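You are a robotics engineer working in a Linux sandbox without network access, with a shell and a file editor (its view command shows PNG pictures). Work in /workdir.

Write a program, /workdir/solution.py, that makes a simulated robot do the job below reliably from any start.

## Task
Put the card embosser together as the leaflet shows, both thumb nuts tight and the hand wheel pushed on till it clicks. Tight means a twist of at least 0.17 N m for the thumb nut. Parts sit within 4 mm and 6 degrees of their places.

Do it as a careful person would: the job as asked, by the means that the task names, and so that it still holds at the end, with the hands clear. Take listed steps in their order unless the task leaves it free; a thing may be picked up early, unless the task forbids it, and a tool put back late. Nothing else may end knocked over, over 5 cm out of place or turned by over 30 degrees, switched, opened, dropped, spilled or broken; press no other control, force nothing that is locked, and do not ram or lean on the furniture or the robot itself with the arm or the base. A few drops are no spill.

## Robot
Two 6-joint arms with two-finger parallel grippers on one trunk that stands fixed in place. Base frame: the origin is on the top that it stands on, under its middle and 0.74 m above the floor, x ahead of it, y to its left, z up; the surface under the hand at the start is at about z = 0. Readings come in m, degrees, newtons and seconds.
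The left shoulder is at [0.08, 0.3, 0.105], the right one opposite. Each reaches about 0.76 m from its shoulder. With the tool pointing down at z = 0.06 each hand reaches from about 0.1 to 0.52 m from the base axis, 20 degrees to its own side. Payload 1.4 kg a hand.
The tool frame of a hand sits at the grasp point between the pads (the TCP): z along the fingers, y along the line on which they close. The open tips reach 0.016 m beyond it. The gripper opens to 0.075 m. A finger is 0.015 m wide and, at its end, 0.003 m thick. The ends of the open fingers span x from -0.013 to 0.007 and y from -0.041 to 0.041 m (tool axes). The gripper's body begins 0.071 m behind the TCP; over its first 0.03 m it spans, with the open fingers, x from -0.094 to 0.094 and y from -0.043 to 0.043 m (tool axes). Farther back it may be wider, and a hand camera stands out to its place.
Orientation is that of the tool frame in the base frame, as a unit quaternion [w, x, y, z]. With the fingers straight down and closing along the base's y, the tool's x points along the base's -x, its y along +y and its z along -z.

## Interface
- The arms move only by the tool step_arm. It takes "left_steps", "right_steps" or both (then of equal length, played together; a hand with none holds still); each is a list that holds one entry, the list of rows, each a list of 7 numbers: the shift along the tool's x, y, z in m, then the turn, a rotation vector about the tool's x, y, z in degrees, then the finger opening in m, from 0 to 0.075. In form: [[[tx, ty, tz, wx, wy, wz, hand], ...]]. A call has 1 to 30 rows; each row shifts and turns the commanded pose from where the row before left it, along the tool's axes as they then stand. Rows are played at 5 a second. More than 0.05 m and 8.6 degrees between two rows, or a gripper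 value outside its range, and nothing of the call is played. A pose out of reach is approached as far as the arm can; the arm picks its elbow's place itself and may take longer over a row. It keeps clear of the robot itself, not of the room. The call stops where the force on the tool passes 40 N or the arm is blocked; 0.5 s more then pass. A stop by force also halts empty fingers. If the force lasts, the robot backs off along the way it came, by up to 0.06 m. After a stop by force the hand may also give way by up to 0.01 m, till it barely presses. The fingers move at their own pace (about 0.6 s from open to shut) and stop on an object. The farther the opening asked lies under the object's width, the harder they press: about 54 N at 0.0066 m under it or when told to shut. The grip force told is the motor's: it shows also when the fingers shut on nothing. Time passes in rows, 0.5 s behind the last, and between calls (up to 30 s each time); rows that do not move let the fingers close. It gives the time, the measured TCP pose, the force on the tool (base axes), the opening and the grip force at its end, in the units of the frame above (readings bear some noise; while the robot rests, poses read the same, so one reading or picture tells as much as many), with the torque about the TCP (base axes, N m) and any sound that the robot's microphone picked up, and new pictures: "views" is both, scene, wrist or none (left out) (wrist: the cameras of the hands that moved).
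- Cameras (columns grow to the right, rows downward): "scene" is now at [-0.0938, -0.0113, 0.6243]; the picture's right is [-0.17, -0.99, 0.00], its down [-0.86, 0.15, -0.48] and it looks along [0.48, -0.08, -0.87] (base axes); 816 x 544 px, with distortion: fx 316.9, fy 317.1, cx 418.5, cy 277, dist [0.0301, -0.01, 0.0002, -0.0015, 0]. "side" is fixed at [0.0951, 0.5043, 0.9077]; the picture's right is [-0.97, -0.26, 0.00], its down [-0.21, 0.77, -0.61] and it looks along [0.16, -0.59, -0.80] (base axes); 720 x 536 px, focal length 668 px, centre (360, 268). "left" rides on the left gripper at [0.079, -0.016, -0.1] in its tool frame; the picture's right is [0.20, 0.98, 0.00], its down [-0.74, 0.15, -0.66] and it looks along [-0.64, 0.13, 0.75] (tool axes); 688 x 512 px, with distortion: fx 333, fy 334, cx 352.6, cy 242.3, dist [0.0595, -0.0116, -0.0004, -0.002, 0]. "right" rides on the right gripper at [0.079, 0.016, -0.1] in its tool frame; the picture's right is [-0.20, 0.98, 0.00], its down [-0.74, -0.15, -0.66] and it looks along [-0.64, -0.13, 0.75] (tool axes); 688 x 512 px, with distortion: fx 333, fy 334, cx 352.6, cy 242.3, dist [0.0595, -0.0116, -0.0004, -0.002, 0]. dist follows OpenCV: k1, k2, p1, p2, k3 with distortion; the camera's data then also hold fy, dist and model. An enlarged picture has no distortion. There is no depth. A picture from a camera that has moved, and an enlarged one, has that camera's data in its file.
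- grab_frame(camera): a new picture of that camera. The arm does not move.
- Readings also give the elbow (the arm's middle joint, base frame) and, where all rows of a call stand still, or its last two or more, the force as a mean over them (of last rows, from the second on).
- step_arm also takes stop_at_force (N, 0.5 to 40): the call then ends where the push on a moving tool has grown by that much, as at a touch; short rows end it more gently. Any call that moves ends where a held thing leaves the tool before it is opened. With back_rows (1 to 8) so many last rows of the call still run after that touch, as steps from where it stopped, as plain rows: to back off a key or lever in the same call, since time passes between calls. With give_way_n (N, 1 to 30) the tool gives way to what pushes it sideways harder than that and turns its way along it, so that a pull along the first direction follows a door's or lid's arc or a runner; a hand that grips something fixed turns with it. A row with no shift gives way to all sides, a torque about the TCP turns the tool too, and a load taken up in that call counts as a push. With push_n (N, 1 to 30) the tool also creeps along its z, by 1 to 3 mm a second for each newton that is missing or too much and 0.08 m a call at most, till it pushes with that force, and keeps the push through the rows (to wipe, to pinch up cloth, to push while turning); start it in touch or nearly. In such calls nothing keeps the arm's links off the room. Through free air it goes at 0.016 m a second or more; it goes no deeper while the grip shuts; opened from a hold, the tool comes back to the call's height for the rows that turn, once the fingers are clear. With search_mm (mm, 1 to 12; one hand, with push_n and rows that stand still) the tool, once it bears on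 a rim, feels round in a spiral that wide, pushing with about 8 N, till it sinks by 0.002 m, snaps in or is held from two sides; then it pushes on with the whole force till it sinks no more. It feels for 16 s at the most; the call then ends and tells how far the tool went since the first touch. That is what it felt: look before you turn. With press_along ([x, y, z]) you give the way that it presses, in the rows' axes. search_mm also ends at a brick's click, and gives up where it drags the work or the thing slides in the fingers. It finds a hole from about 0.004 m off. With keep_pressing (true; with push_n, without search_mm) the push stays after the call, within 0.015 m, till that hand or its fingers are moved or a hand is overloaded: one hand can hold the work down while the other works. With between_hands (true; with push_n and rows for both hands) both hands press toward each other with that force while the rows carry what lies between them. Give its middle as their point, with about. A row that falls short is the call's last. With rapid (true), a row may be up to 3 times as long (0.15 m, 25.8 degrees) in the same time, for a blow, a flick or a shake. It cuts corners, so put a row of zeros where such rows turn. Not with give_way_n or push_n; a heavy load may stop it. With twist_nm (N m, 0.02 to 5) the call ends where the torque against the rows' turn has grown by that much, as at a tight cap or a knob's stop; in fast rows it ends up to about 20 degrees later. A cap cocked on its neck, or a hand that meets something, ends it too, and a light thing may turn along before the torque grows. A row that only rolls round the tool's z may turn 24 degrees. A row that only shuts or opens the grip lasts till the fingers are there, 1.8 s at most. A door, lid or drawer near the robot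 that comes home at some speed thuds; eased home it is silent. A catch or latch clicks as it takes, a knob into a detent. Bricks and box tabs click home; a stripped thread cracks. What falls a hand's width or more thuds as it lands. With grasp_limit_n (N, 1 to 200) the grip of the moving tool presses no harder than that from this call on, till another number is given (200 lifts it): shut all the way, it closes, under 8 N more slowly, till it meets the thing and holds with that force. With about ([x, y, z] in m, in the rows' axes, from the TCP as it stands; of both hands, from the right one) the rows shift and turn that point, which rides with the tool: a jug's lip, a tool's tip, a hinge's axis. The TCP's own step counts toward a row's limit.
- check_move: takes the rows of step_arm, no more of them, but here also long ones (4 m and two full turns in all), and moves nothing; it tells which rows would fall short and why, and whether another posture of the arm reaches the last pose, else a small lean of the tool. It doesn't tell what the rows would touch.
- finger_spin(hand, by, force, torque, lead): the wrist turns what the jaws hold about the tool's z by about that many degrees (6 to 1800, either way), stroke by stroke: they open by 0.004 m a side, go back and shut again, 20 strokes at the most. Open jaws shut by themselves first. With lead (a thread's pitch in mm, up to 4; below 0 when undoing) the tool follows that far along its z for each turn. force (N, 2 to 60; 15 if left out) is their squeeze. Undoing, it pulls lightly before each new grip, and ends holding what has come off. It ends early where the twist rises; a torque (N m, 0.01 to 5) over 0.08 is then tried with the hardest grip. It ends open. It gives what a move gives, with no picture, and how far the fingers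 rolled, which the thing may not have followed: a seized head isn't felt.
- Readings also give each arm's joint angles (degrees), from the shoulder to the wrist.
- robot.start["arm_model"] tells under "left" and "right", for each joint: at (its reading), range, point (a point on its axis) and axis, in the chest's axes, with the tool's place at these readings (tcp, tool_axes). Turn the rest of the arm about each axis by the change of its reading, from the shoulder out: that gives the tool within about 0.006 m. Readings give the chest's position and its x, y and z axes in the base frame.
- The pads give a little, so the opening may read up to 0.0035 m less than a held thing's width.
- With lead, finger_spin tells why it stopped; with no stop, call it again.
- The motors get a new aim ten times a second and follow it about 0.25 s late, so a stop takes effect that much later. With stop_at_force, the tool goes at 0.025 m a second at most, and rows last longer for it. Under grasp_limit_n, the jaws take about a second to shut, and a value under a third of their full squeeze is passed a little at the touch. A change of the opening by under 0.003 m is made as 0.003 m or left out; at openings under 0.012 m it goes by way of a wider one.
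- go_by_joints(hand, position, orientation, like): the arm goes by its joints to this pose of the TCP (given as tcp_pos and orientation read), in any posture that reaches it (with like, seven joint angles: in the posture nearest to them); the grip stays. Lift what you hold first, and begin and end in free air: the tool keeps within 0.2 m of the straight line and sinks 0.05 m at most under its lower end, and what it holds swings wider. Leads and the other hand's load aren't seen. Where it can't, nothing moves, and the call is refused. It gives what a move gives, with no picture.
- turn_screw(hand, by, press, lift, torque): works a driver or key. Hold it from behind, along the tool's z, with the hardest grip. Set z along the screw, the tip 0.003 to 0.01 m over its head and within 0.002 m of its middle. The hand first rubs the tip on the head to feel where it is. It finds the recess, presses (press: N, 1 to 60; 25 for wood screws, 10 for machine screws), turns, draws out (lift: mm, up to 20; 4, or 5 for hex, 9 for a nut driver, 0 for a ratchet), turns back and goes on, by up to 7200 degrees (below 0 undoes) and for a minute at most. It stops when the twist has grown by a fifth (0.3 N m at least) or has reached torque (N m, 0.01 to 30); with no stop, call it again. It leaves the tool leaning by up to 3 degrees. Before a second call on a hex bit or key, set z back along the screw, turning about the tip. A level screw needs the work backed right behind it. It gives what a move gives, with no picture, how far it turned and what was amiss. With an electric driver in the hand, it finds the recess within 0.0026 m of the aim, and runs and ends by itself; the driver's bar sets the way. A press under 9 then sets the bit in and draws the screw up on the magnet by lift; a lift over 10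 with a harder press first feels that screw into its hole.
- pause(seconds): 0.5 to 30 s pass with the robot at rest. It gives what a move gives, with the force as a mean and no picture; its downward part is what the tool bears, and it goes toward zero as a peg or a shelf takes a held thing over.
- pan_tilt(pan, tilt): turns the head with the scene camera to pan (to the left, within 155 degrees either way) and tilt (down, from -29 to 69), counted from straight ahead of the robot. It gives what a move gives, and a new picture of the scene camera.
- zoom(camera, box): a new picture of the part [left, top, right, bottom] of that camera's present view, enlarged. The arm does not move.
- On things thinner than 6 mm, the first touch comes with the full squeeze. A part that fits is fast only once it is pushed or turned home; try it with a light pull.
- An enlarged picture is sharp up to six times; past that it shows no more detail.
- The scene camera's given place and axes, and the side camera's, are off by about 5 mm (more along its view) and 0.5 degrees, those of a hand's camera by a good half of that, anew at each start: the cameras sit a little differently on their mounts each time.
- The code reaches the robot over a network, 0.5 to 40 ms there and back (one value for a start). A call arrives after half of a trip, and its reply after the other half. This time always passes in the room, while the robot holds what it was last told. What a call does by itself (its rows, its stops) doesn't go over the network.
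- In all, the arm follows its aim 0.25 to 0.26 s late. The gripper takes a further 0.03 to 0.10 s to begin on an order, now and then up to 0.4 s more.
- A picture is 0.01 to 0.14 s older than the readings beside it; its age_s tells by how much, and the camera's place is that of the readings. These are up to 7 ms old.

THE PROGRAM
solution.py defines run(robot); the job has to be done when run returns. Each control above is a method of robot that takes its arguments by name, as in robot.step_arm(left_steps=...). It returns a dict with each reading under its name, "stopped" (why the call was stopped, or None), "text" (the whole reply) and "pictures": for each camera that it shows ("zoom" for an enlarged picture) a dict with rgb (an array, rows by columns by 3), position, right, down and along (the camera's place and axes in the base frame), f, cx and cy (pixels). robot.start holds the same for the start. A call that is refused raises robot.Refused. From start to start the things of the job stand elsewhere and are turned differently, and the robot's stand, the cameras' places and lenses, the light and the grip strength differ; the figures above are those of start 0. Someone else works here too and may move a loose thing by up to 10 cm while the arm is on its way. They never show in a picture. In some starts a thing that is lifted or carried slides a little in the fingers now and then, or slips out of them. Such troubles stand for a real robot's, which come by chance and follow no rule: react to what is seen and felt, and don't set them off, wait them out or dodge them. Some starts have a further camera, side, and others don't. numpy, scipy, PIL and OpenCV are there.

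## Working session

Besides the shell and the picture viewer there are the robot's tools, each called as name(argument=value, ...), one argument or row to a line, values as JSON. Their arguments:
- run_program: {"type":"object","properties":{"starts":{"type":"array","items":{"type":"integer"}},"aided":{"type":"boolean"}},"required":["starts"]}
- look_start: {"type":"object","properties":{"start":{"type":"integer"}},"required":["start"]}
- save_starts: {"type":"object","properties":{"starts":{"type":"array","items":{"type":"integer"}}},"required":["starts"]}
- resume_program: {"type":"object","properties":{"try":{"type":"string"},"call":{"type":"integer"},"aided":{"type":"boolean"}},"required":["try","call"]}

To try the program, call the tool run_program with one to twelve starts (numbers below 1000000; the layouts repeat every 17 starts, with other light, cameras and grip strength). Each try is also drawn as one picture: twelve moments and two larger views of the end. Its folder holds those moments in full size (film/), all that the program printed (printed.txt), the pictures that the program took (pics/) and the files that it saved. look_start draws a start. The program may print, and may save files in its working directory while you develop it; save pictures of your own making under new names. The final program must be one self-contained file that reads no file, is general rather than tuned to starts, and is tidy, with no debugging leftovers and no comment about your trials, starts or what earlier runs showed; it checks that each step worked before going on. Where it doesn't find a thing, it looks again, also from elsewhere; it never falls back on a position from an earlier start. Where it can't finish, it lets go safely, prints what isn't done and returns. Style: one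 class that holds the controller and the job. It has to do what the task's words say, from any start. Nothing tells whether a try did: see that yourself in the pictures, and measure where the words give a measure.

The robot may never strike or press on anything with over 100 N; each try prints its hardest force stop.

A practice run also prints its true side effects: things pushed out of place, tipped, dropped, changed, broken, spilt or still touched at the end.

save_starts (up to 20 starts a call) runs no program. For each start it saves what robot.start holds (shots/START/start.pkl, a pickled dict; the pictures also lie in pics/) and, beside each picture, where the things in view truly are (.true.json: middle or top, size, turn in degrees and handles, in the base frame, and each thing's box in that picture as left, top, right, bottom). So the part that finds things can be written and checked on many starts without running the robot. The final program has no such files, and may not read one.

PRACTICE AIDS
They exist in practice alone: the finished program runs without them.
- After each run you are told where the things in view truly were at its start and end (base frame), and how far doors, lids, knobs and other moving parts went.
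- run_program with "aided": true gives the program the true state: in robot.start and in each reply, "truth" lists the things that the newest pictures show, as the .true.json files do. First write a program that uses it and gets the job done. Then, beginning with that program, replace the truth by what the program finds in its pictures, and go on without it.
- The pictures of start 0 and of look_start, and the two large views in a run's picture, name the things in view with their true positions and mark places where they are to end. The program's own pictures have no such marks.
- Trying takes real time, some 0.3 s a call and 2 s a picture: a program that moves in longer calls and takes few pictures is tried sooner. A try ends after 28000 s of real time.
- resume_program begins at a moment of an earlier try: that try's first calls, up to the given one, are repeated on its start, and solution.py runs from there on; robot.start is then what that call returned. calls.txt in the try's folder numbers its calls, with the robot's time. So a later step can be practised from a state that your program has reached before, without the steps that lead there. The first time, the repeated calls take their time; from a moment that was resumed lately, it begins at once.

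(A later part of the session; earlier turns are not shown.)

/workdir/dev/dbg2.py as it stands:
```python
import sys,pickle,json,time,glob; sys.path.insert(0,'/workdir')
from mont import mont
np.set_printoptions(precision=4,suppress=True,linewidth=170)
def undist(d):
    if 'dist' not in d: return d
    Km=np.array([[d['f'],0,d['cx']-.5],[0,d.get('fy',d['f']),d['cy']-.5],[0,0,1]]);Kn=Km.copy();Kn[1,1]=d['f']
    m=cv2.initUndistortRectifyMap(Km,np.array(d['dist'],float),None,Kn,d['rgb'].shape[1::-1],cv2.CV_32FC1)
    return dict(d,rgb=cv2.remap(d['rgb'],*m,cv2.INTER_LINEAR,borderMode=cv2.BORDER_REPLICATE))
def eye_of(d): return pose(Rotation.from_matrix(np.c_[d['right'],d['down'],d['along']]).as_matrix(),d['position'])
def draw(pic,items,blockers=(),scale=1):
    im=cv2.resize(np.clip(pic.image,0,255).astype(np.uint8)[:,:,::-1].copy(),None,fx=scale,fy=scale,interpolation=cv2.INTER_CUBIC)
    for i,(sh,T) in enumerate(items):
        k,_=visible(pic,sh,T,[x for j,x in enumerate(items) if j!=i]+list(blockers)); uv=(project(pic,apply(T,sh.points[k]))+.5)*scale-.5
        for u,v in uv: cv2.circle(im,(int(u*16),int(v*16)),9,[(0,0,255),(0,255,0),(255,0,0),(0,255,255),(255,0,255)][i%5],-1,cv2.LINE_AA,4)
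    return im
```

```bash
cd /workdir && cat src/a_lib.py
```

```text
"""Puts the card embosser together with the right arm, guided by its wrist camera.

Things are found by fitting the edges of their models to the camera's pictures. A held part
and the frame are measured in the same picture, so the arm's own errors drop out of each fit.
Poses are 4x4 matrices in metres; model sizes are written in millimetres.
"""
from itertools import islice, product
from types import SimpleNamespace as Record

import cv2
import numpy as np
from numpy.lib.stride_tricks import sliding_window_view
from scipy.optimize import least_squares
from scipy.spatial.transform import Rotation

MM = 1e-3
DEG = np.pi / 180
X, Y, Z = np.eye(3)
STAR = np.array([X, Y, Z, -X, -Y, -Z])


# ---------------------------------------------------------------- rigid motions

def rotation(vector):
    return cv2.Rodrigues(np.asarray(vector, float))[0]


def rotation_vector(matrix):
    return Rotation.from_matrix(matrix[:3, :3]).as_rotvec()


def pose(axes=np.eye(3), place=(0, 0, 0)):
    matrix = np.eye(4)
    matrix[:3, :3], matrix[:3, 3] = axes, place
    return matrix


def shift(*millimetres):
    return pose(place=np.ravel(millimetres) * MM)


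def turn(axis, degrees, about=np.zeros(3)):
    axes = rotation(axis * degrees * DEG)
    return pose(axes, about - axes @ about)


def inverse(matrix):
    return pose(matrix[:3, :3].T, -matrix[:3, :3].T @ matrix[:3, 3])


def apply(matrix, points):
    return points @ matrix[:3, :3].T + matrix[:3, 3]


def difference(new, old):
    """Shift and rotation vector that lead from one pose to another."""
    return np.r_[new[:3, 3] - old[:3, 3], rotation_vector(new[:3, :3] @ old[:3, :3].T)]


def near(one, other, millimetres, degrees):
    step = difference(one, other)
    return norm(step[:3]) < millimetres * MM and norm(step[3:]) < degrees * DEG


def moved(matrix, step):
    return pose(rotation(step[3:]) @ matrix[:3, :3], matrix[:3, 3] + step[:3])


def norm(vectors):
    return np.linalg.norm(vectors, axis=-1)


def unit(vectors):
    return vectors / (norm(vectors)[..., None] + 1e-12)


# ---------------------------------------------------------------- shapes

def solid(corners, faces, smooth=()):
    """A convex piece. Its smooth edges show only where they form the outline."""
    corners = np.asarray(corners, float) * MM
    planes, owners = [], {}
    for index, face in enumerate(faces):
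        rim = corners[face] - corners[face[0]]
        normal = unit(np.cross(rim, np.roll(rim, -1, 0)).sum(0) / MM ** 2)
        normal *= np.sign(normal @ (corners[face[0]] - corners.mean(0)))
        planes.append([*normal, -normal @ corners[face[0]]])
        for ends in zip(face, np.roll(face, -1)):
            owners.setdefault(tuple(sorted(ends)), []).append(normal)
    edges = [(corners[a], corners[b], *sides, (a, b) not in smooth)
             for (a, b), sides in owners.items()]
    middle = corners.mean(0)
    return Record(edges=edges, corners=corners, planes=np.array(planes), middle=middle,
                  radius=norm(corners - middle).max())


def stack(*sections, axis=2, smooth=False):
    """The convex piece through outlines, each given as (points, place on the axis)."""
    n, m = len(sections[0][0]), len(sections)
    corners = [np.roll([*point, at], axis + 1) for outline, at in sections for point in outline]
    faces = [list(range(n)), list(range((m - 1) * n, m * n))]
    faces += [[j + i, j + (i + 1) % n, j + n + (i + 1) % n, j + n + i]
              for j in range(0, (m - 1) * n, n) for i in range(n)]
    return solid(corners, faces, {(i, i + n) for i in range((m - 1) * n)} if smooth else ())


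def rectangle(x0, x1, y0, y1):
    return [(x0, y0), (x1, y0), (x1, y1), (x0, y1)]


def circle(radius, at=(0, 0), n=24):
    angles = np.arange(n) * 2 * np.pi / n
    return at + np.c_[np.cos(angles), np.sin(angles)] * radius * 2 / (1 + np.cos(np.pi / n))


def prism(outline, low, high, axis=2):
    return stack((outline, low), (outline, high), axis=axis)


def box(x0, x1, y0, y1, z0, z1):
    return prism(rectangle(x0, x1, y0, y1), z0, z1)


def lathe(*profile, at=(0, 0), axis=2, n=24):
    return stack(*[(circle(r, at, n), h) for r, h in profile], axis=axis, smooth=True)


def lines(pairs, normal):
    """Edges drawn on a surface, without a body of their own."""
    return Record(planes=None, edges=[(np.multiply(a, MM), np.multiply(b, MM), normal, normal, True)
                                      for a, b in pairs])


def loop(outline, at, side=1, axis=2):
    points = np.array([np.roll([*point, at], axis + 1) for point in outline])
    return lines(zip(points, np.roll(points, -1, 0)), side * np.eye(3)[axis])


def placed(piece, at):
    axes = at[:3, :3]
    edges = [(apply(at, a), apply(at, b), axes @ one, axes @ other, sharp) for a, b, one, other, sharp in piece.edges]
    if piece.planes is None:
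        return Record(edges=edges, planes=None)
    return Record(edges=edges, planes=piece.planes @ inverse(at), corners=apply(at, piece.corners),
                  middle=apply(at, piece.middle), radius=piece.radius)


def shape(pieces, spacing=1.0, rough=0.4):
    """Pieces joined to a model, with points along its edges and inside it. The real edges may
    lie rough mm off them."""
    start, end, one, other, sharp = map(np.array, zip(*[e for p in pieces for e in p.edges]))
    counts = np.maximum(1, norm(end - start) / (spacing * MM)).astype(int)
    edge = np.repeat(np.arange(len(counts)), counts)
    along = np.concatenate([(np.arange(count) + 0.5) / count for count in counts])
    points = start[edge] + along[:, None] * (end - start)[edge]
    solids = [piece for piece in pieces if piece.planes is not None]
    random, inside = np.random.default_rng(0), np.zeros((0, 3))
    if solids:
        sizes = np.array([np.sort(np.ptp(s.corners, axis=0))[1:].prod() for s in solids]) ** 1.5
        inside = np.array([s.middle + 0.7 * (random.choice(s.corners) - s.middle)
                           for s in random.choice(solids, 40, p=sizes / sizes.sum())])
    middle = (points.min(0) + points.max(0)) / 2
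    probes = np.vstack([points[::max(1, round(3 / spacing))]] + [piece.middle for piece in solids])
    return Record(points=points, tangents=unit(end - start)[edge], sharp=sharp[edge],
                  sides=np.stack([one[edge], other[edge]]), solids=solids, inside=inside,
                  probes=probes, middle=middle, radius=norm(points - middle).max(), rough=rough * MM)


def gap_between(first, first_pose, second, second_pose, enough=0.03):
    """How far two shapes stand apart (below zero: overlap), up to enough."""
    least = enough
    for a, a_pose, b, b_pose in ((first, first_pose, second, second_pose),
                                 (second, second_pose, first, first_pose)):
        points = apply(inverse(b_pose) @ a_pose, a.probes)
        points = points[norm(points - b.middle) < b.radius + least]
        for piece in b.solids if len(points) else ():
            near = points[norm(points - piece.middle) < piece.radius + max(least, 0)]
            if len(near):
                least = min(least, (near @ piece.planes[:, :3].T + piece.planes[:, 3]).max(1).min())
    return least


def least_gap(movers, obstacles, enough=0.02):
    """The least gap, up to enough, between two lists of shapes with their poses."""
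    for mover in movers:
        for obstacle in obstacles:
            enough = gap_between(*mover, *obstacle, enough)
    return enough


# ---------------------------------------------------------------- models

def frame_pieces():
    """X leads away from the robot, Y along the rollers to the left, Z up from the table."""
    pieces = [box(-87.6, 51.6, -72.35, 72.35, 0, 11.3)]
    for s in (1, -1):
        pieces += [prism([(12, t * 6.5), (12, t * 30), (100, t * 30), (100, t * 8.5), (96.8, t * 6.5)],
                         s * 54, s * 66, axis=1) for t in (1, -1)]
        pieces += [box(-7.5, 7.5, s * 53.99, s * 66.01, 12, 38),
                   prism([(s * 54, 12), (s * 50.4, 12), (s * 50.4, 33), (s * 54, 36.2)], -14, 14, axis=0),
                   lathe((3, 100), (3, 118.5), (2, 119.5), at=(s * 17, s * 60), n=16),
                   box(-80, -28, s * 36, s * 47, 12, 20),
                   loop(rectangle(-78, -30, s * 38, s * 45), 20)]
        pieces += [loop(circle(3.7, (x, s * 62.7), 16), 13.5) for x in (-78.2, 41.8)]
    return pieces


def block_pieces(height):
    return [box(-11, 11, 6.6, 9.7, 0, height), box(-11, 11, -6.6, -9.7, 0, height),
            box(-6, 6, -6.8, 6.8, 0.01, height - 0.01)]


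def part_pieces(kind):
    """Each part in the attitude that it has in the finished embosser."""
    if kind == 'feed table':
        return [box(-22, 22, -43, 43, 45, 48)] + [
            box(-21.99, 21.99, s * 40, s * 43.01, 0, 47.99) for s in (1, -1)]
    if kind == 'rubber roller':
        return [lathe((16, -48), (16, 48), axis=1, n=32), lathe((6, -70), (6, -48), axis=1),
                lathe((6, 48), (6, 72), axis=1), lathe((4, 72), (4, 87), (2, 90), axis=1)]
    if kind == 'fluted roller':
        return [lathe((12.8, -49.6), (16, -47.8), (16, 47.8), (12.8, 49.6), axis=1, n=32)] + [
            lathe((6, s * 49.6), (6, s * 70), axis=1) for s in (1, -1)]
    if kind == 'bridge plate':
        return [box(-26, 26, -73, 73, 0, 8)] + [loop(circle(4, (s * 17, s * 60), 16), 8) for s in (1, -1)]
    if kind == 'thumb nut':
        return [lathe((12.7, 4), (12.7, 13), n=32), lathe((12, 13), (12, 14), n=32), lathe((9.8, 0), (9.8, 4), n=32),
                loop(circle(3.35, n=16), 14)]
    if kind == 'hand wheel':
        return [lathe((24, -9), (25.6, -7), (25.6, 7), (24, 9), axis=1, n=32)] + [
            loop(circle(4.3), s * 9, s, axis=1) for s in (1, -1)]
    return block_pieces({'bearing block': 20, 'pressure block': 18}[kind])


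# What tells a part's left end from its right one: the roller's long stub and the wheel's rings.
MARKS = {'rubber roller': [lathe((4, 73), (4, 87), (2, 90), axis=1)],
         'hand wheel': [loop(circle(radius), 9, axis=1) for radius in (19.8, 7.9)]}


def hand_pieces(opening):
    """The gripper in tool axes: two fingers, its body and the camera on its stalk."""
    half, pieces = opening / MM / 2, []
    for s in (1, -1):
        tip, knee, root = [(rectangle(back, 7, s * half, s * (half + thick)), z) for back, thick, z in
                           ((-5.5, 2.8, 15.7), (-28.8, 7.5, -11), (-70, 26, -58))]
        pieces += [stack(tip, knee), stack(knee, root), box(-93, -30, s * half, s * (half + 27), -62, -50)]
    return pieces + [box(-94, 15, -44, 44, -100, -58), box(-120, 10, -43, 43, -190, -100),
                     box(10, 70, 4, 28, -135, -105),
                     prism([(-108, 70), (-94, 86), (-108, 98), (-114, 98), (-124, 84)], -2, 35, axis=1)]


def finger_outline(opening):
    """The stretches of the fingers' edges that the wrist camera sees against the room."""
    pairs = []
    for s in (1, -1):
        tip_out, knee, root, tip_in, heel, back = [
            np.array([x, s * (opening / MM / 2 + y), z]) for x, y, z in
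            ((7, 2.77, 15.7), (7, 7.5, -11), (7, 24.6, -52), (7, 0, 15.7), (-5.5, -0.3, 15.7),
             (-64.6, 2.7, -52))]
        pairs += [(a + u * (b - a), a + v * (b - a)) for a, b, u, v in (
            (tip_out, knee, 0.05, 0.95), (knee, root, 0.05, 0.6), (tip_in, tip_out, 0.3, 0.7),
            (tip_in, heel, 0.15, 0.85), (heel, back, 0.04, 0.6))]
    return shape([lines(pairs, X)], 0.7)


# Bounds of log(red / green), log(blue / green) and log(brightness), against the table's grey.
BRASS = [((0.1, -4, -3), (0.68, -0.5, 1)), ((-0.07, -4, 0), (0.11, -0.2, 1))]  # plain and glaring
COLOURS = {
    'frame': [((-1, -0.18, -3), (-0.18, 0.15, 1))],
    'feed table': [((0.17, -0.1, -3), (0.68, 0.32, 1))],
    'rubber roller': [((-0.15, -0.2, -4), (0.25, 0.25, -0.65))],
    'fluted roller': [((-0.1, -0.2, -1.5), (0.16, 0.1, 1))],
    'bearing block': BRASS,
    'pressure block': [((0.62, -0.35, -3), (2, 0.4, 1))],
    'bridge plate': [((-0.14, -0.1, -0.4), (0.1, 0.12, 1))],
    'thumb nut': BRASS,
    'hand wheel': [((-0.02, 0.2, -3), (0.6, 1.2, 1))],
}


# ---------------------------------------------------------------- pictures

def picture(shot, eye, white=None):
    """An undistorted shot, taken by a camera at the pose eye."""
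    image = cv2.GaussianBlur(shot['rgb'].astype(np.float32), (0, 0), 0.8)
    tone = np.log(np.dstack([(image[..., [0, 2]] + 3) / (image[..., 1:2] + 3), image.mean(2) + 3]))
    if white is None:
        grey = (image.min(2) > 70) & (image.max(2) < 250) & (np.abs(tone[..., :2]).max(2) < 0.25)
        white = np.median(tone[grey], axis=0) if grey.any() else np.array([0, 0, 5.1])
    return Record(image=image, tone=tone - white, white=white, eye=eye, f=shot['f'], maps={},
                  centre=np.array([shot['cx'], shot['cy']]) - 0.5, size=np.array(image.shape[1::-1]))


def project(pic, points):
    local = apply(inverse(pic.eye), points)
    return local[..., :2] / np.maximum(local[..., 2:], 0.01) * pic.f + pic.centre


def ray(pic, pixel):
    return pic.eye[:3, :3] @ np.r_[(pixel - pic.centre) / pic.f, 1]


def in_picture(pic, pixels):
    return ((pixels > 3) & (pixels < pic.size - 4)).all(-1)


def hidden(pic, points, model, at):
    """Which of the points lie behind the model."""
    back = inverse(at)
    eye = apply(back, pic.eye[:3, 3])
    rays = apply(back, points) - eye
    lengths, rays = norm(rays), unit(rays)
    behind = np.zeros(len(points), bool)
    for piece in model.solids:
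        offset = piece.middle - eye
        reach = rays @ offset
        near = np.flatnonzero(~behind & (offset @ offset - reach ** 2 < piece.radius ** 2)
                              & (reach - piece.radius < lengths))
        if len(near):
            slope = rays[near] @ piece.planes[:, :3].T
            slope[np.abs(slope) < 1e-9] = 1e-9
            cut = -(piece.planes[:, :3] @ eye + piece.planes[:, 3] + 0.05 * MM) / slope
            enter, leave = np.where(slope < 0, cut, 0).max(1), np.where(slope > 0, cut, 9).min(1)
            behind[near] = (0 < enter) & (enter < leave) & (enter < lengths[near])
    return behind


def visible(pic, model, at, blockers=()):
    """The model's edge points that show, and their share of those that face the camera."""
    facing = (model.sides * (apply(inverse(at), pic.eye[:3, 3]) - model.points)).sum(2) > 0
    shown = np.flatnonzero(np.where(model.sharp, facing.any(0), facing[0] != facing[1]))
    shown = shown[~hidden(pic, apply(at, model.points[shown]), model, at)]
    total = len(shown)
    shown = shown[in_picture(pic, project(pic, apply(at, model.points[shown])))]
    for blocker in blockers:
        shown = shown[~hidden(pic, apply(at, model.points[shown]), *blocker)]
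    return shown, len(shown) / max(total, 1)


def edge_pixels(pic, model, at, shown):
    """Where edge points fall in the picture, and the edges' normals there."""
    pixels = project(pic, apply(at, model.points[shown]))
    along = unit(project(pic, apply(at, model.points[shown] + 1e-4 * model.tangents[shown])) - pixels)
    return pixels, along[:, ::-1] * (-1, 1)


def edge_motion(pic, model, at, shown, normals):
    """How far edge points move along their normals as the model shifts and turns about its middle."""
    points = apply(at, model.points[shown])
    local = apply(inverse(pic.eye), points)
    pull = np.c_[normals, -(normals * local[:, :2]).sum(1) / local[:, 2]] * pic.f / local[:, 2:]
    pull = pull @ pic.eye[:3, :3].T
    return np.c_[pull, np.cross(points - apply(at, model.middle), pull)]


def edges_across(pic, pixels, normals, reach, count=4):
    """Offsets and strengths of the strongest edges across each point."""
    steps = np.arange(-reach - 2.0, reach + 3)
    profile = 0
    for side in (-2, 0, 2):
        spots = (pixels + side * normals[:, ::-1] * (1, -1))[:, None] + steps[:, None] * normals[:, None]
        profile += cv2.remap(pic.image, spots.astype(np.float32), None, cv2.INTER_LINEAR,
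                             borderMode=cv2.BORDER_REPLICATE) / 3
    slope = norm(profile[:, 2:] - profile[:, :-2]) / 2
    before, here, after = slope[:, :-2], slope[:, 1:-1], slope[:, 2:]
    strength = here * 8 / np.sqrt(profile[:, 2:-2].mean(2) + 4)
    strength[(here < before) | (here <= after) | (strength < 2)] = 0
    offsets = steps[2:-2] + 0.5 * (before - after) / np.minimum(before - 2 * here + after, -1e-6)
    best = np.argsort(-strength, axis=1)[:, :count]
    return np.take_along_axis(offsets, best, 1), np.take_along_axis(strength, best, 1)


def belief(millimetres, degrees, axes=np.eye(3)):
    """How firmly a fit keeps to its expected pose, from the errors expected along the axes."""
    spread = np.r_[np.broadcast_to(millimetres, 3) * MM, np.broadcast_to(degrees, 3) * DEG]
    both = np.kron(np.eye(2), axes[:3, :3])
    return both @ np.diag(spread ** -2.0) @ both.T


def fit(pic, model, at, firmness, blockers=(), expected=None, widths=(6, 4, 2.5, 1.5, 1)):
    """Draws the model onto the picture's edges. Gives its pose, the share of its edges that
    shows, the share of those that match, and by how many the matching points outweigh the rest."""
    middle = pose(place=model.middle)
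    expected = (at if expected is None else expected) @ middle
    for width in widths:
        shown, share = visible(pic, model, at, blockers)
        if len(shown) < 12:
            return Record(pose=at, share=share, match=0.0, evidence=0)
        start, normals = edge_pixels(pic, model, at, shown)
        offsets, strengths = edges_across(pic, start, normals, int(2.5 * width + 2))
        rows = np.arange(len(shown))
        for _ in range(5):
            points = apply(at, model.points[shown])
            misses = offsets - ((project(pic, points) - start) * normals).sum(1)[:, None]
            weights = np.minimum(strengths / 8, 1) / (1 + (misses / width) ** 2) ** 2
            best = weights.argmax(1)
            miss, weight = misses[rows, best], weights[rows, best] / (10 * max(width / 2, 0.7) ** 2)
            jacobian = edge_motion(pic, model, at, shown, normals)
            step = np.linalg.solve(jacobian.T @ (jacobian * weight[:, None]) + firmness,
                                   jacobian.T @ (weight * miss) + firmness @ difference(expected, at @ middle))
            at = moved(at @ middle, step) @ inverse(middle)
    depth = apply(inverse(pic.eye), points)[:, 2].mean()
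    found = (np.abs(miss) < max(1.5, model.rough * pic.f / depth)) & (weight > 0)
    off = difference(expected, at @ middle)
    return Record(pose=at, share=share, match=found.mean(),
                  evidence=found.sum() - 1.5 * (~found).sum() - min(5 * off @ firmness @ off, 0.3 * len(found)))


def refit(pic, model, found, firmness, blockers, expected):
    """A fit can stick with some edges on the wrong lines. This lets many nearby poses settle
    in a quick, linear way, and fits again from the best if more edges match there."""
    if not 0.45 < found.match < 0.95:
        return found
    middle = pose(place=model.middle)
    shown, _ = visible(pic, model, found.pose, blockers)
    shown = shown[::len(shown) // 200 + 1]
    pixels, normals = edge_pixels(pic, model, found.pose, shown)
    offsets, strengths = edges_across(pic, pixels, normals, 30, 6)
    offsets[strengths == 0] = 999
    motion = edge_motion(pic, model, found.pose, shown, normals)
    spread = 3 * np.linalg.inv(firmness + motion.T @ motion / len(motion) / 5 ** 2)
    steps = np.random.default_rng(0).multivariate_normal(np.zeros(6), spread, 150, method='eigh')
    steps[0] = 0
    pull = firmness @ difference(expected @ middle, found.pose @ middle)
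    for width in (5, 4, 3, 2.5, 2, 1.5, 1.5):
        misses = offsets - (steps @ motion.T)[..., None]
        miss = np.take_along_axis(misses, np.abs(misses).argmin(2)[..., None], 2)[..., 0]
        weight = 1 / (1 + (miss / width) ** 2) ** 2
        weighed = motion.T * weight[:, None] / width ** 2
        steps += np.linalg.solve(weighed @ motion + firmness, weighed @ miss[..., None]
                                 + (pull - steps @ firmness)[..., None])[..., 0]
    scores = weight.mean(1)
    if scores.max() < scores[0] + 0.015:
        return found
    start = moved(found.pose @ middle, steps[scores.argmax()]) @ inverse(middle)
    other = fit(pic, model, start, firmness, blockers, expected, (2.5, 1.5, 1))
    if other.match > found.match + 0.015 and other.evidence > found.evidence:
        return refit(pic, model, other, firmness, blockers, expected)
    return found


def painted(pic, kind):
    """Which pixels have the colour of that kind of thing."""
    if kind not in pic.maps:
        within = [((pic.tone > low) & (pic.tone < high)).all(2) for low, high in COLOURS[kind]]
        pic.maps[kind] = np.any(within, 0).astype(np.float32)
    return pic.maps[kind]


def colour_share(pic, kind, model, at, blockers=()):
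    points = apply(at, model.inside)
    for blocker in blockers:
        points = points[~hidden(pic, points, *blocker)]
    pixels = project(pic, points)
    columns, rows = np.round(pixels[in_picture(pic, pixels)]).astype(int).T
    return painted(pic, kind)[rows, columns].mean() if len(rows) else 0.0


def windows(pic, kind, level, half):
    """Shrunk maps of edges in eight directions and of the kind's colour, as sliding windows."""
    def shrunk(image):
        return cv2.resize(image, None, fx=1 / level, fy=1 / level, interpolation=cv2.INTER_AREA)

    if (kind, level, half) not in pic.maps:
        small = shrunk(np.sqrt(pic.image + 4) * 2)
        gx, gy = cv2.Sobel(small, -1, 1, 0), cv2.Sobel(small, -1, 0, 1)
        xx, xy, yy = (gx * gx).sum(2), (gx * gy).sum(2), (gy * gy).sum(2)
        maps = [np.clip((np.cos(a) * (xx - yy) + 2 * np.sin(a) * xy) / (xx + yy + 9), 0, 1) ** 2
                * np.minimum((xx + yy) / 100, 1) ** 0.25 for a in np.arange(8) * np.pi / 4]
        maps.append(shrunk(painted(pic, kind)) if kind else np.ones_like(xx))
        maps = np.pad(np.float32(maps), ((0, 0), (half, half + 2), (half, half + 2)))
        pic.maps[kind, level, half] = sliding_window_view(maps, (2 * half + 1,) * 2, axis=(1, 2))
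    return pic.maps[kind, level, half]


def slide(pic, kind, model, at, reach, blockers=(), level=2, across=Z):
    """The best shift of the model by up to reach pixels, square to across, and its score."""
    shown, share = visible(pic, model, at, blockers)
    inside = project(pic, apply(at, model.inside))
    inside = inside[in_picture(pic, inside)]
    if len(shown) < 12 or (kind and not len(inside)):
        return Record(pose=at, score=0.0, share=0.0)
    pixels, normals = edge_pixels(pic, model, at, shown[::max(1, len(shown) // 200)])
    half = int(reach / level) + 1
    maps = windows(pic, kind, level, half)
    direction = np.round(np.arctan2(normals[:, 1], normals[:, 0]) * 8 / np.pi).astype(int) % 8
    weight = (np.bincount(direction, minlength=8) + 8.0)[direction] ** -0.5
    columns, rows = ((pixels + 0.5) // level).astype(int).T
    score = np.tensordot(weight / weight.sum(), maps[direction, rows, columns], 1)
    if kind:
        columns, rows = ((inside + 0.5) // level).astype(int).T
        score *= 0.25 + 0.75 * maps[8, rows, columns].mean(0)
    steps = np.linspace(-1, 1, 2 * half + 1)
    score *= 1 - 0.05 * (steps[:, None] ** 2 + steps ** 2)
    row, column = np.unravel_index(score.argmax(), score.shape)
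    spot, eye = apply(at, model.points[shown]).mean(0), pic.eye[:3, 3]
    way = ray(pic, project(pic, spot) + level * (np.array([column, row]) - half))
    step = eye + way * ((spot - eye) @ across) / (way @ across) - spot
    return Record(pose=pose(place=step) @ at, score=score[row, column], share=share)
```

```bash
cd /workdir && cat ed.py; cat dev/off.py; cat dev/t75.py; cat lg.sh sm.sh dr.sh; ls runs | tail -30; ls runs/050* | head
```

```text
class Ed:
    def __init__(s,p): s.p='/workdir/src/'+p;s.s=open(s.p).read()
    def sub(s,a,b):
        assert a in s.s,a
        s.s=s.s.replace(a,b);s.save()
    def span(s,a,b,new):
        i=s.s.index(a);j=s.s.index(b,i) if b else len(s.s);s.s=s.s[:i]+new+s.s[j:];s.save()
    def save(s): open(s.p,'w').write(s.s)
A,B,C,Zd=Ed('a_lib.py'),Ed('b_arm.py'),Ed('c_job.py'),Ed('z_dev.py')
exec(open('/workdir/solution.py').read());exec(open('/workdir/dev/dbg2.py').read());from builtins import print
def load(run,n):
    png,shot,state=pickle.load(open(f'/workdir/runs/{run}/p{n:03d}.pkl','rb'))
    job=revive(pickle.loads(state));shot['rgb']=cv2.imdecode(png,1)
    pic=picture(shot,job.tool()@job.arm.mount,job.white);pic.n=n;pic.items=[];pic.rgb=shot['rgb']
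    return job,pic
exec(open('t22.py').read().split("if __name__")[0])
rng=np.random.default_rng(int(sys.argv[1]))
for it in range(int(sys.argv[2])):
    n=rng.choice([1,3,2]);j=layout(n);k=rng.choice([2,3,5,6,8,9,10])
    for p in j.parts[:k]: p.pose=j.seated(p);p.fitted=p.seat
    p=j.parts[k];kind=KINDS[p.kind];p.pose=None
    for q in j.parts[k+1:]:
        if q.kind==p.kind: q.pose=None
    while 1:
        x,y=rng.uniform(-130,90),rng.uniform(-115,115);li=rng.integers(len(kind.lies));yaw=rng.uniform(-180,180)
        at=None
        for z in (60,12,0):
            a=j.site@shift(x,y,z+0.3)@turn(Z,yaw)@resting(p,kind.lies[li])
            if z==60 and not(abs(x+54)<22 and abs(y)<43): continue
            if z==12 and not(-87<x<51 and abs(y)<72): continue
            if z==12 and (abs(x+54)<22 and abs(y)<43): break
            if least_gap([(p.coarse,a)],j.standing(p))>-0.0005 and (z or not(-87<x<51 and abs(y)<72)): at=a
            break
        if at is not None and not(z==12 and abs(x)<25 and abs(y)<60): break
    p.pose=at;t=time.time();pl=j.plan_for(p);st=j.staging_for(p) if pl.ease<1 else pl
    print('%-14s k%d %s x %4.0f y %4.0f z %2d lie %d yaw %4.0f gap %4.1f plan %5.1f stage %5.1f spread %s %s %.0fs'%(p.kind,k,'S' if n==2 else 'U',x,y,z,li,yaw,least_gap([(p.coarse,shift(0,0,1)@at)],j.standing(p))/MM,pl.ease,st.ease,getattr(st,'spread',0)*1000,'FAIL' if max(pl.ease,st.ease)<-1.5 else '',time.time()-t),flush=True)
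#!/bin/sh
# lg.sh RUN: compact log
grep -v "None hardest\|grasp miss\|search\|landmark\|  sunk\|  stroke [0-9]* h\|gripped\|^ *File\|~~\|\^\^\|^ \[\|^\[\[" /workdir/runs/$1/log.txt | sed 's/ joints .*//; s/the commanded pose.*//; s/  */ /g' | cut -c1-${2:-150}
#!/bin/sh
# sm.sh RUNPREFIX: notable events per start
for d in /workdir/runs/$1_start*; do r=$(basename $d); echo "--- $r $(tail -1 $d/log.txt)"; /workdir/lg.sh $r 130 | grep -i "trouble\|trying\|NONE\|^ !\|shaken 1.7\|Error" | grep -v "torque grew\|heard: snap" | uniq -c | sed 's/^ *1 //; s/^ *//' | head -${2:-14} | tr '\n' ';' | cut -c1-900; echo; done
#!/bin/sh
# dr.sh RUN: from the last DROP on
./lg.sh $1 ${2:-170} | tac | sed '/DROP\|left the tool/q' | tac | grep -v "votes\|moored" | head -${3:-45}
048_start106
048_start107
048_start108
048_start109
048_start110
048_start111
049_start112
049_start113
049_start114
049_start115
049_start116
049_start117
049_start118
049_start119
049_start120
049_start121
049_start122
049_start124
050_start130
050_start131
050_start132
050_start133
050_start134
050_start135
050_start136
050_start137
050_start138
050_start139
050_start140
050_start141
runs/050_start130:
calls.txt
film
film.png
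log.txt
o004.jpg
o006.jpg
o008.jpg
o010.jpg
o012.jpg
```

```bash
cd /workdir && cat dev/t22.py; ./dr.sh 050_start133 170 25; echo ------; ./dr.sh 050_start131 200 30; echo -----; ./dr.sh 050_start135 170 30
```

```text
exec(open('../solution.py').read());exec(open('dbg2.py').read());from builtins import print
NAMES={'rubber roller':(0,-10,0),'fluted roller':(0,0,0),'bearing block':(0,0,-10.5),'pressure block':(0,0,-9),'bridge plate':(0,0,-4),'feed table':(0,0,-24),'thumb nut':(0,0,-7),'hand wheel':(0,0,0)}
def layout(n):
    tr={}
    for f in glob.glob(f'../shots/{n}/pics/*.true.json'):
        T=json.load(open(f));T=T if isinstance(T,list) else T.get('things',T)
        for t in T:
            L=tr.setdefault(t['name'],[])
            if all(norm(np.array(t['centre'])-u['centre'])>.005 for u in L): L.append(t)
    S=pickle.load(open(f'../shots/{n}/start.pkl','rb'));j=Dev(Record(start=S,n=0))
    j.frame.pose=shift(378,-63,0) if tr['leaflet'][0]['centre'][0]>0.6 else shift(328,-13,0)
    j.site=j.frame.pose;R=turn(Z,tr['parts board'][0]['yaw']+90)
    for p in j.parts:
        if tr.get(p.kind): t=tr[p.kind].pop();p.pose=pose(place=t['centre'])@R@shift(NAMES[p.kind])
    return j
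if __name__=='__main__':
  for n in map(int,sys.argv[1:]):
    j=layout(n);out=[];t=time.time()
    for p in j.parts:
        if p.pose is None: out.append(p.kind[:4]+' ?');p.fitted=p.seat;p.lay=shift(900,0,0);continue
        pl=j.plan_for(p);e='%.1f'%pl.ease
        if pl.ease<1: e+='>%.1f'%j.staging_for(p).ease
        p.twin=pl.there
        g=pl.tool;yaw=np.degrees(np.arctan2(-g[0,1],g[1,1]));tilt=np.degrees(np.arcsin(g[2,0]))
        out.append('%s %s'%(p.kind[:3],e)+(' (%.0f,%.0f)'%(yaw,-tilt) if p.kind[0] in 'th' else ''))
        p.lay=p.pose;p.pose=j.seated(p);p.fitted=p.seat
    print(n,'S' if j.site[0,3]<.35 else 'U',' '.join(out),'%.0fs'%(time.time()-t),flush=True)
 DROP 777 hand wheel [-144.6 -35.7 38.1] [-0.5 -0.2 30.2]
Trouble: dropped on purpose.
== call 791 t 2236 real 2279 hand wheel
 plan hand wheel ease -5.4 [0. 2.1 7.4] [-12.6 12.6 89.4] [ 308.7 -390.6 31.2] [-2.1 24.9 6.8]
 stage 2.3 ('[ 311.2 -386.9 37.5] [-2.9 40.1 98.9]', '[191.4 -54.8 25.6] [ 0. 0. 29.4]', '[189.8 -52. 32.5] [-26. 15.2 117.2]')
== call 816 t 2297 real 2318 hand wheel
 plan hand wheel ease 2.3 [0. 4.3 7.6] [-7.9 7.9 89.8] [192.1 -60.5 30.1] [-0.5 1. 29.8]
 line up 831 height 1.5 off [ 0.29 -0.24 -5.75]
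 line up 833 height 3.2 off [ 0.96 -0.14 2.03]
 line up 835 height 2.5 off [-0.23 -0.17 -1.88]
 seen in 2.6
 line up 841 height 1.8 off [-0.11 -0.06 -1.69]
 line up 843 height 2.6 off [ 0.26 -0.06 0.34]
 seen in 3.3
 line up 849 height 4.2 off [ 1.27 -0.24 6.1 ]
 line up 851 height 3.0 off [ 0.17 -0.13 -0.7 ]
 seen in 1.5
 line up 857 height 1.0 off [ 0.28 -0.1 -1.68]
 line up 859 height 1.4 off [ 0.15 -0.18 -1.58]
 seen in 4.2
 push 3 1.6 [-1.2, -3.9, -2.4]
 push 3 0.2 [-1.1, 2.3, -2.6]
 push 12 -0.4 [0.5, 9.9, -2.3]
 push 17 -0.3 [0.1, 19.1, -0.5]
 ! 871 step_arm None heard: snap
------
 ! 611 step_arm stopped in row 5 (right hand): the held thing left the tool; 
Trouble: the thumb nut has left the fingers.
== call 615 t 1575 real 1538 thumb nut
 plan thumb nut ease -99.0 False [ 242.3 -102.5 11.7] [-35.6 85. -40.6]
 stage 3.4 ('[ 248.5 -101.9 26.4] [-3.8 -5.3 -3. ]', '[ 232.3 -104. 12.6] [ 0.3 90. -0.3]', '[ 238.5 -104. 27.2] [-0. -5. -0.3]')
== call 643 t 1658 real 1690 thumb nut
 plan thumb nut ease -99.0 False [ 230.4 -103. 13.9] [-0.2 90.5 0.2]
 stage 4.0 ('[ 238. -102.9 28.5] [0. 0.5 0.3]', '[ 232.3 -104. 12.6] [ 0.3 90. -0.3]', '[ 239.8 -104. 27.3] [-0. -0. -0.3]')
== call 663 t 1702 real 1753 thumb nut
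 plan thumb nut ease -99.0 False [ 230.6 -106.7 13.9] [-0.2 90.6 0.2]
 stage 4.0 ('[ 238.2 -106.7 28.5] [-0. 0.6 0.3]', '[ 232.3 -104. 12.6] [ 0.3 90. -0.3]', '[ 239.8 -104. 27.3] [-0. -0. -0.3]')
== call 683 t 1746 real 1817 thumb nut
 plan thumb nut ease -99.0 False [ 230. -106.5 13.9] [-0.1 90.6 0.1]
 stage 4.0 ('[ 237.7 -106.5 28.5] [0. 0.6 0.1]', '[ 232.3 -104. 12.6] [ 0.3 90. -0.3]', '[ 239.8 -104. 27.3] [-0. -0. -0.3]')
== call 703 t 1790 real 1874 thumb nut
 plan thumb nut ease -99.0 False [ 230.7 -106.3 13.7] [ 0.2 90.7 -0.1]
 stage 4.0 ('[ 238.3 -106.4 28.3] [ 0. 0.7 -0.2]', '[ 232.3 -104. 12.6] [ 0.3 90. -0.3]', '[ 239.8 -104. 27.3] [-0. -0. -0.3]')
== call 723 t 1833 real 1922 thumb nut
 plan thumb nut ease -99.0 False [ 230.5 -107.5 13.9] [-0.1 90.6 0.1]
 stage 4.0 ('[ 238.2 -107.5 28.5] [0. 0.6 0.1]', '[ 232.3 -104. 12.6] [ 0.3 90. -0.3]', '[ 239.8 -104. 27.3] [-0. -0. -0.3]')
Trouble: the thumb nut can't be fitted.
Not fitted: thumb nut, hand wheel.
== call 745 t 1882 real 1967 end
-----
 ! 1102 step_arm stopped in row 13 (right hand): the held thing left the tool; 
Trouble: the pressure block has left the fingers.
== call 1106 t 2665 real 2249 pressure block
 plan pressure block ease -0.3 [-0. 0. 25.7] [ 0. -0. 0.] [ 213.8 -120. 12. ] [ 5.9 -179.9 0.3]
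 stage -0.3 ('[ 211.8 -120.1 19.5] [ 0.1 -9.9 3.8]', '[ 231.3 -104.5 0. ] [0. 0. 0.]', '[ 229.2 -104.5 25.6] [ 0. -10. 0.]')
 line up 1127 height 4.5 off [-1.31 0.82 0.15]
 line up 1129 height 5.5 off [0.21 0.93 0.13]
 line up 1131 height 5.4 off [-0.13 -0.35 0.18]
 shaken 1.2 in 1.2
 shaken 1.7 in 1.1
 seen in 0.5
 line up 1141 height 3.7 off [ 1.15 -0.35 0.09]
 line up 1143 height 3.5 off [-0.6 -1. 0.09]
 line up 1145 height 7.0 off [-0.33 0.87 0.13]
 line up 1147 height 5.9 off [-0.64 0.7 0.11]
 line up 1149 height 4.9 off [0.12 0.67 0.09]
 line up 1151 height 4.1 off [0.01 0.11 0.14]
 shaken 1.2 in 1.1
 shaken 1.7 in 1.2
 seen in 0.6
 line up 1161 height 4.6 off [-1.78 -0.06 0.17]
 line up 1163 height 5.8 off [1.07 0.22 0.14]
 shaken 1.2 in 1.3
 shaken 1.7 in 1.2
 seen in 0.6
 line up 1173 height 2.6 off [ 0.31 -0.56 0.06]
 line up 1175 height 6.6 off [ 1. -0.05 0.17]
 shaken 1.2 in 1.3
 shaken 1.7 in 0.9
 seen in 0.9
```

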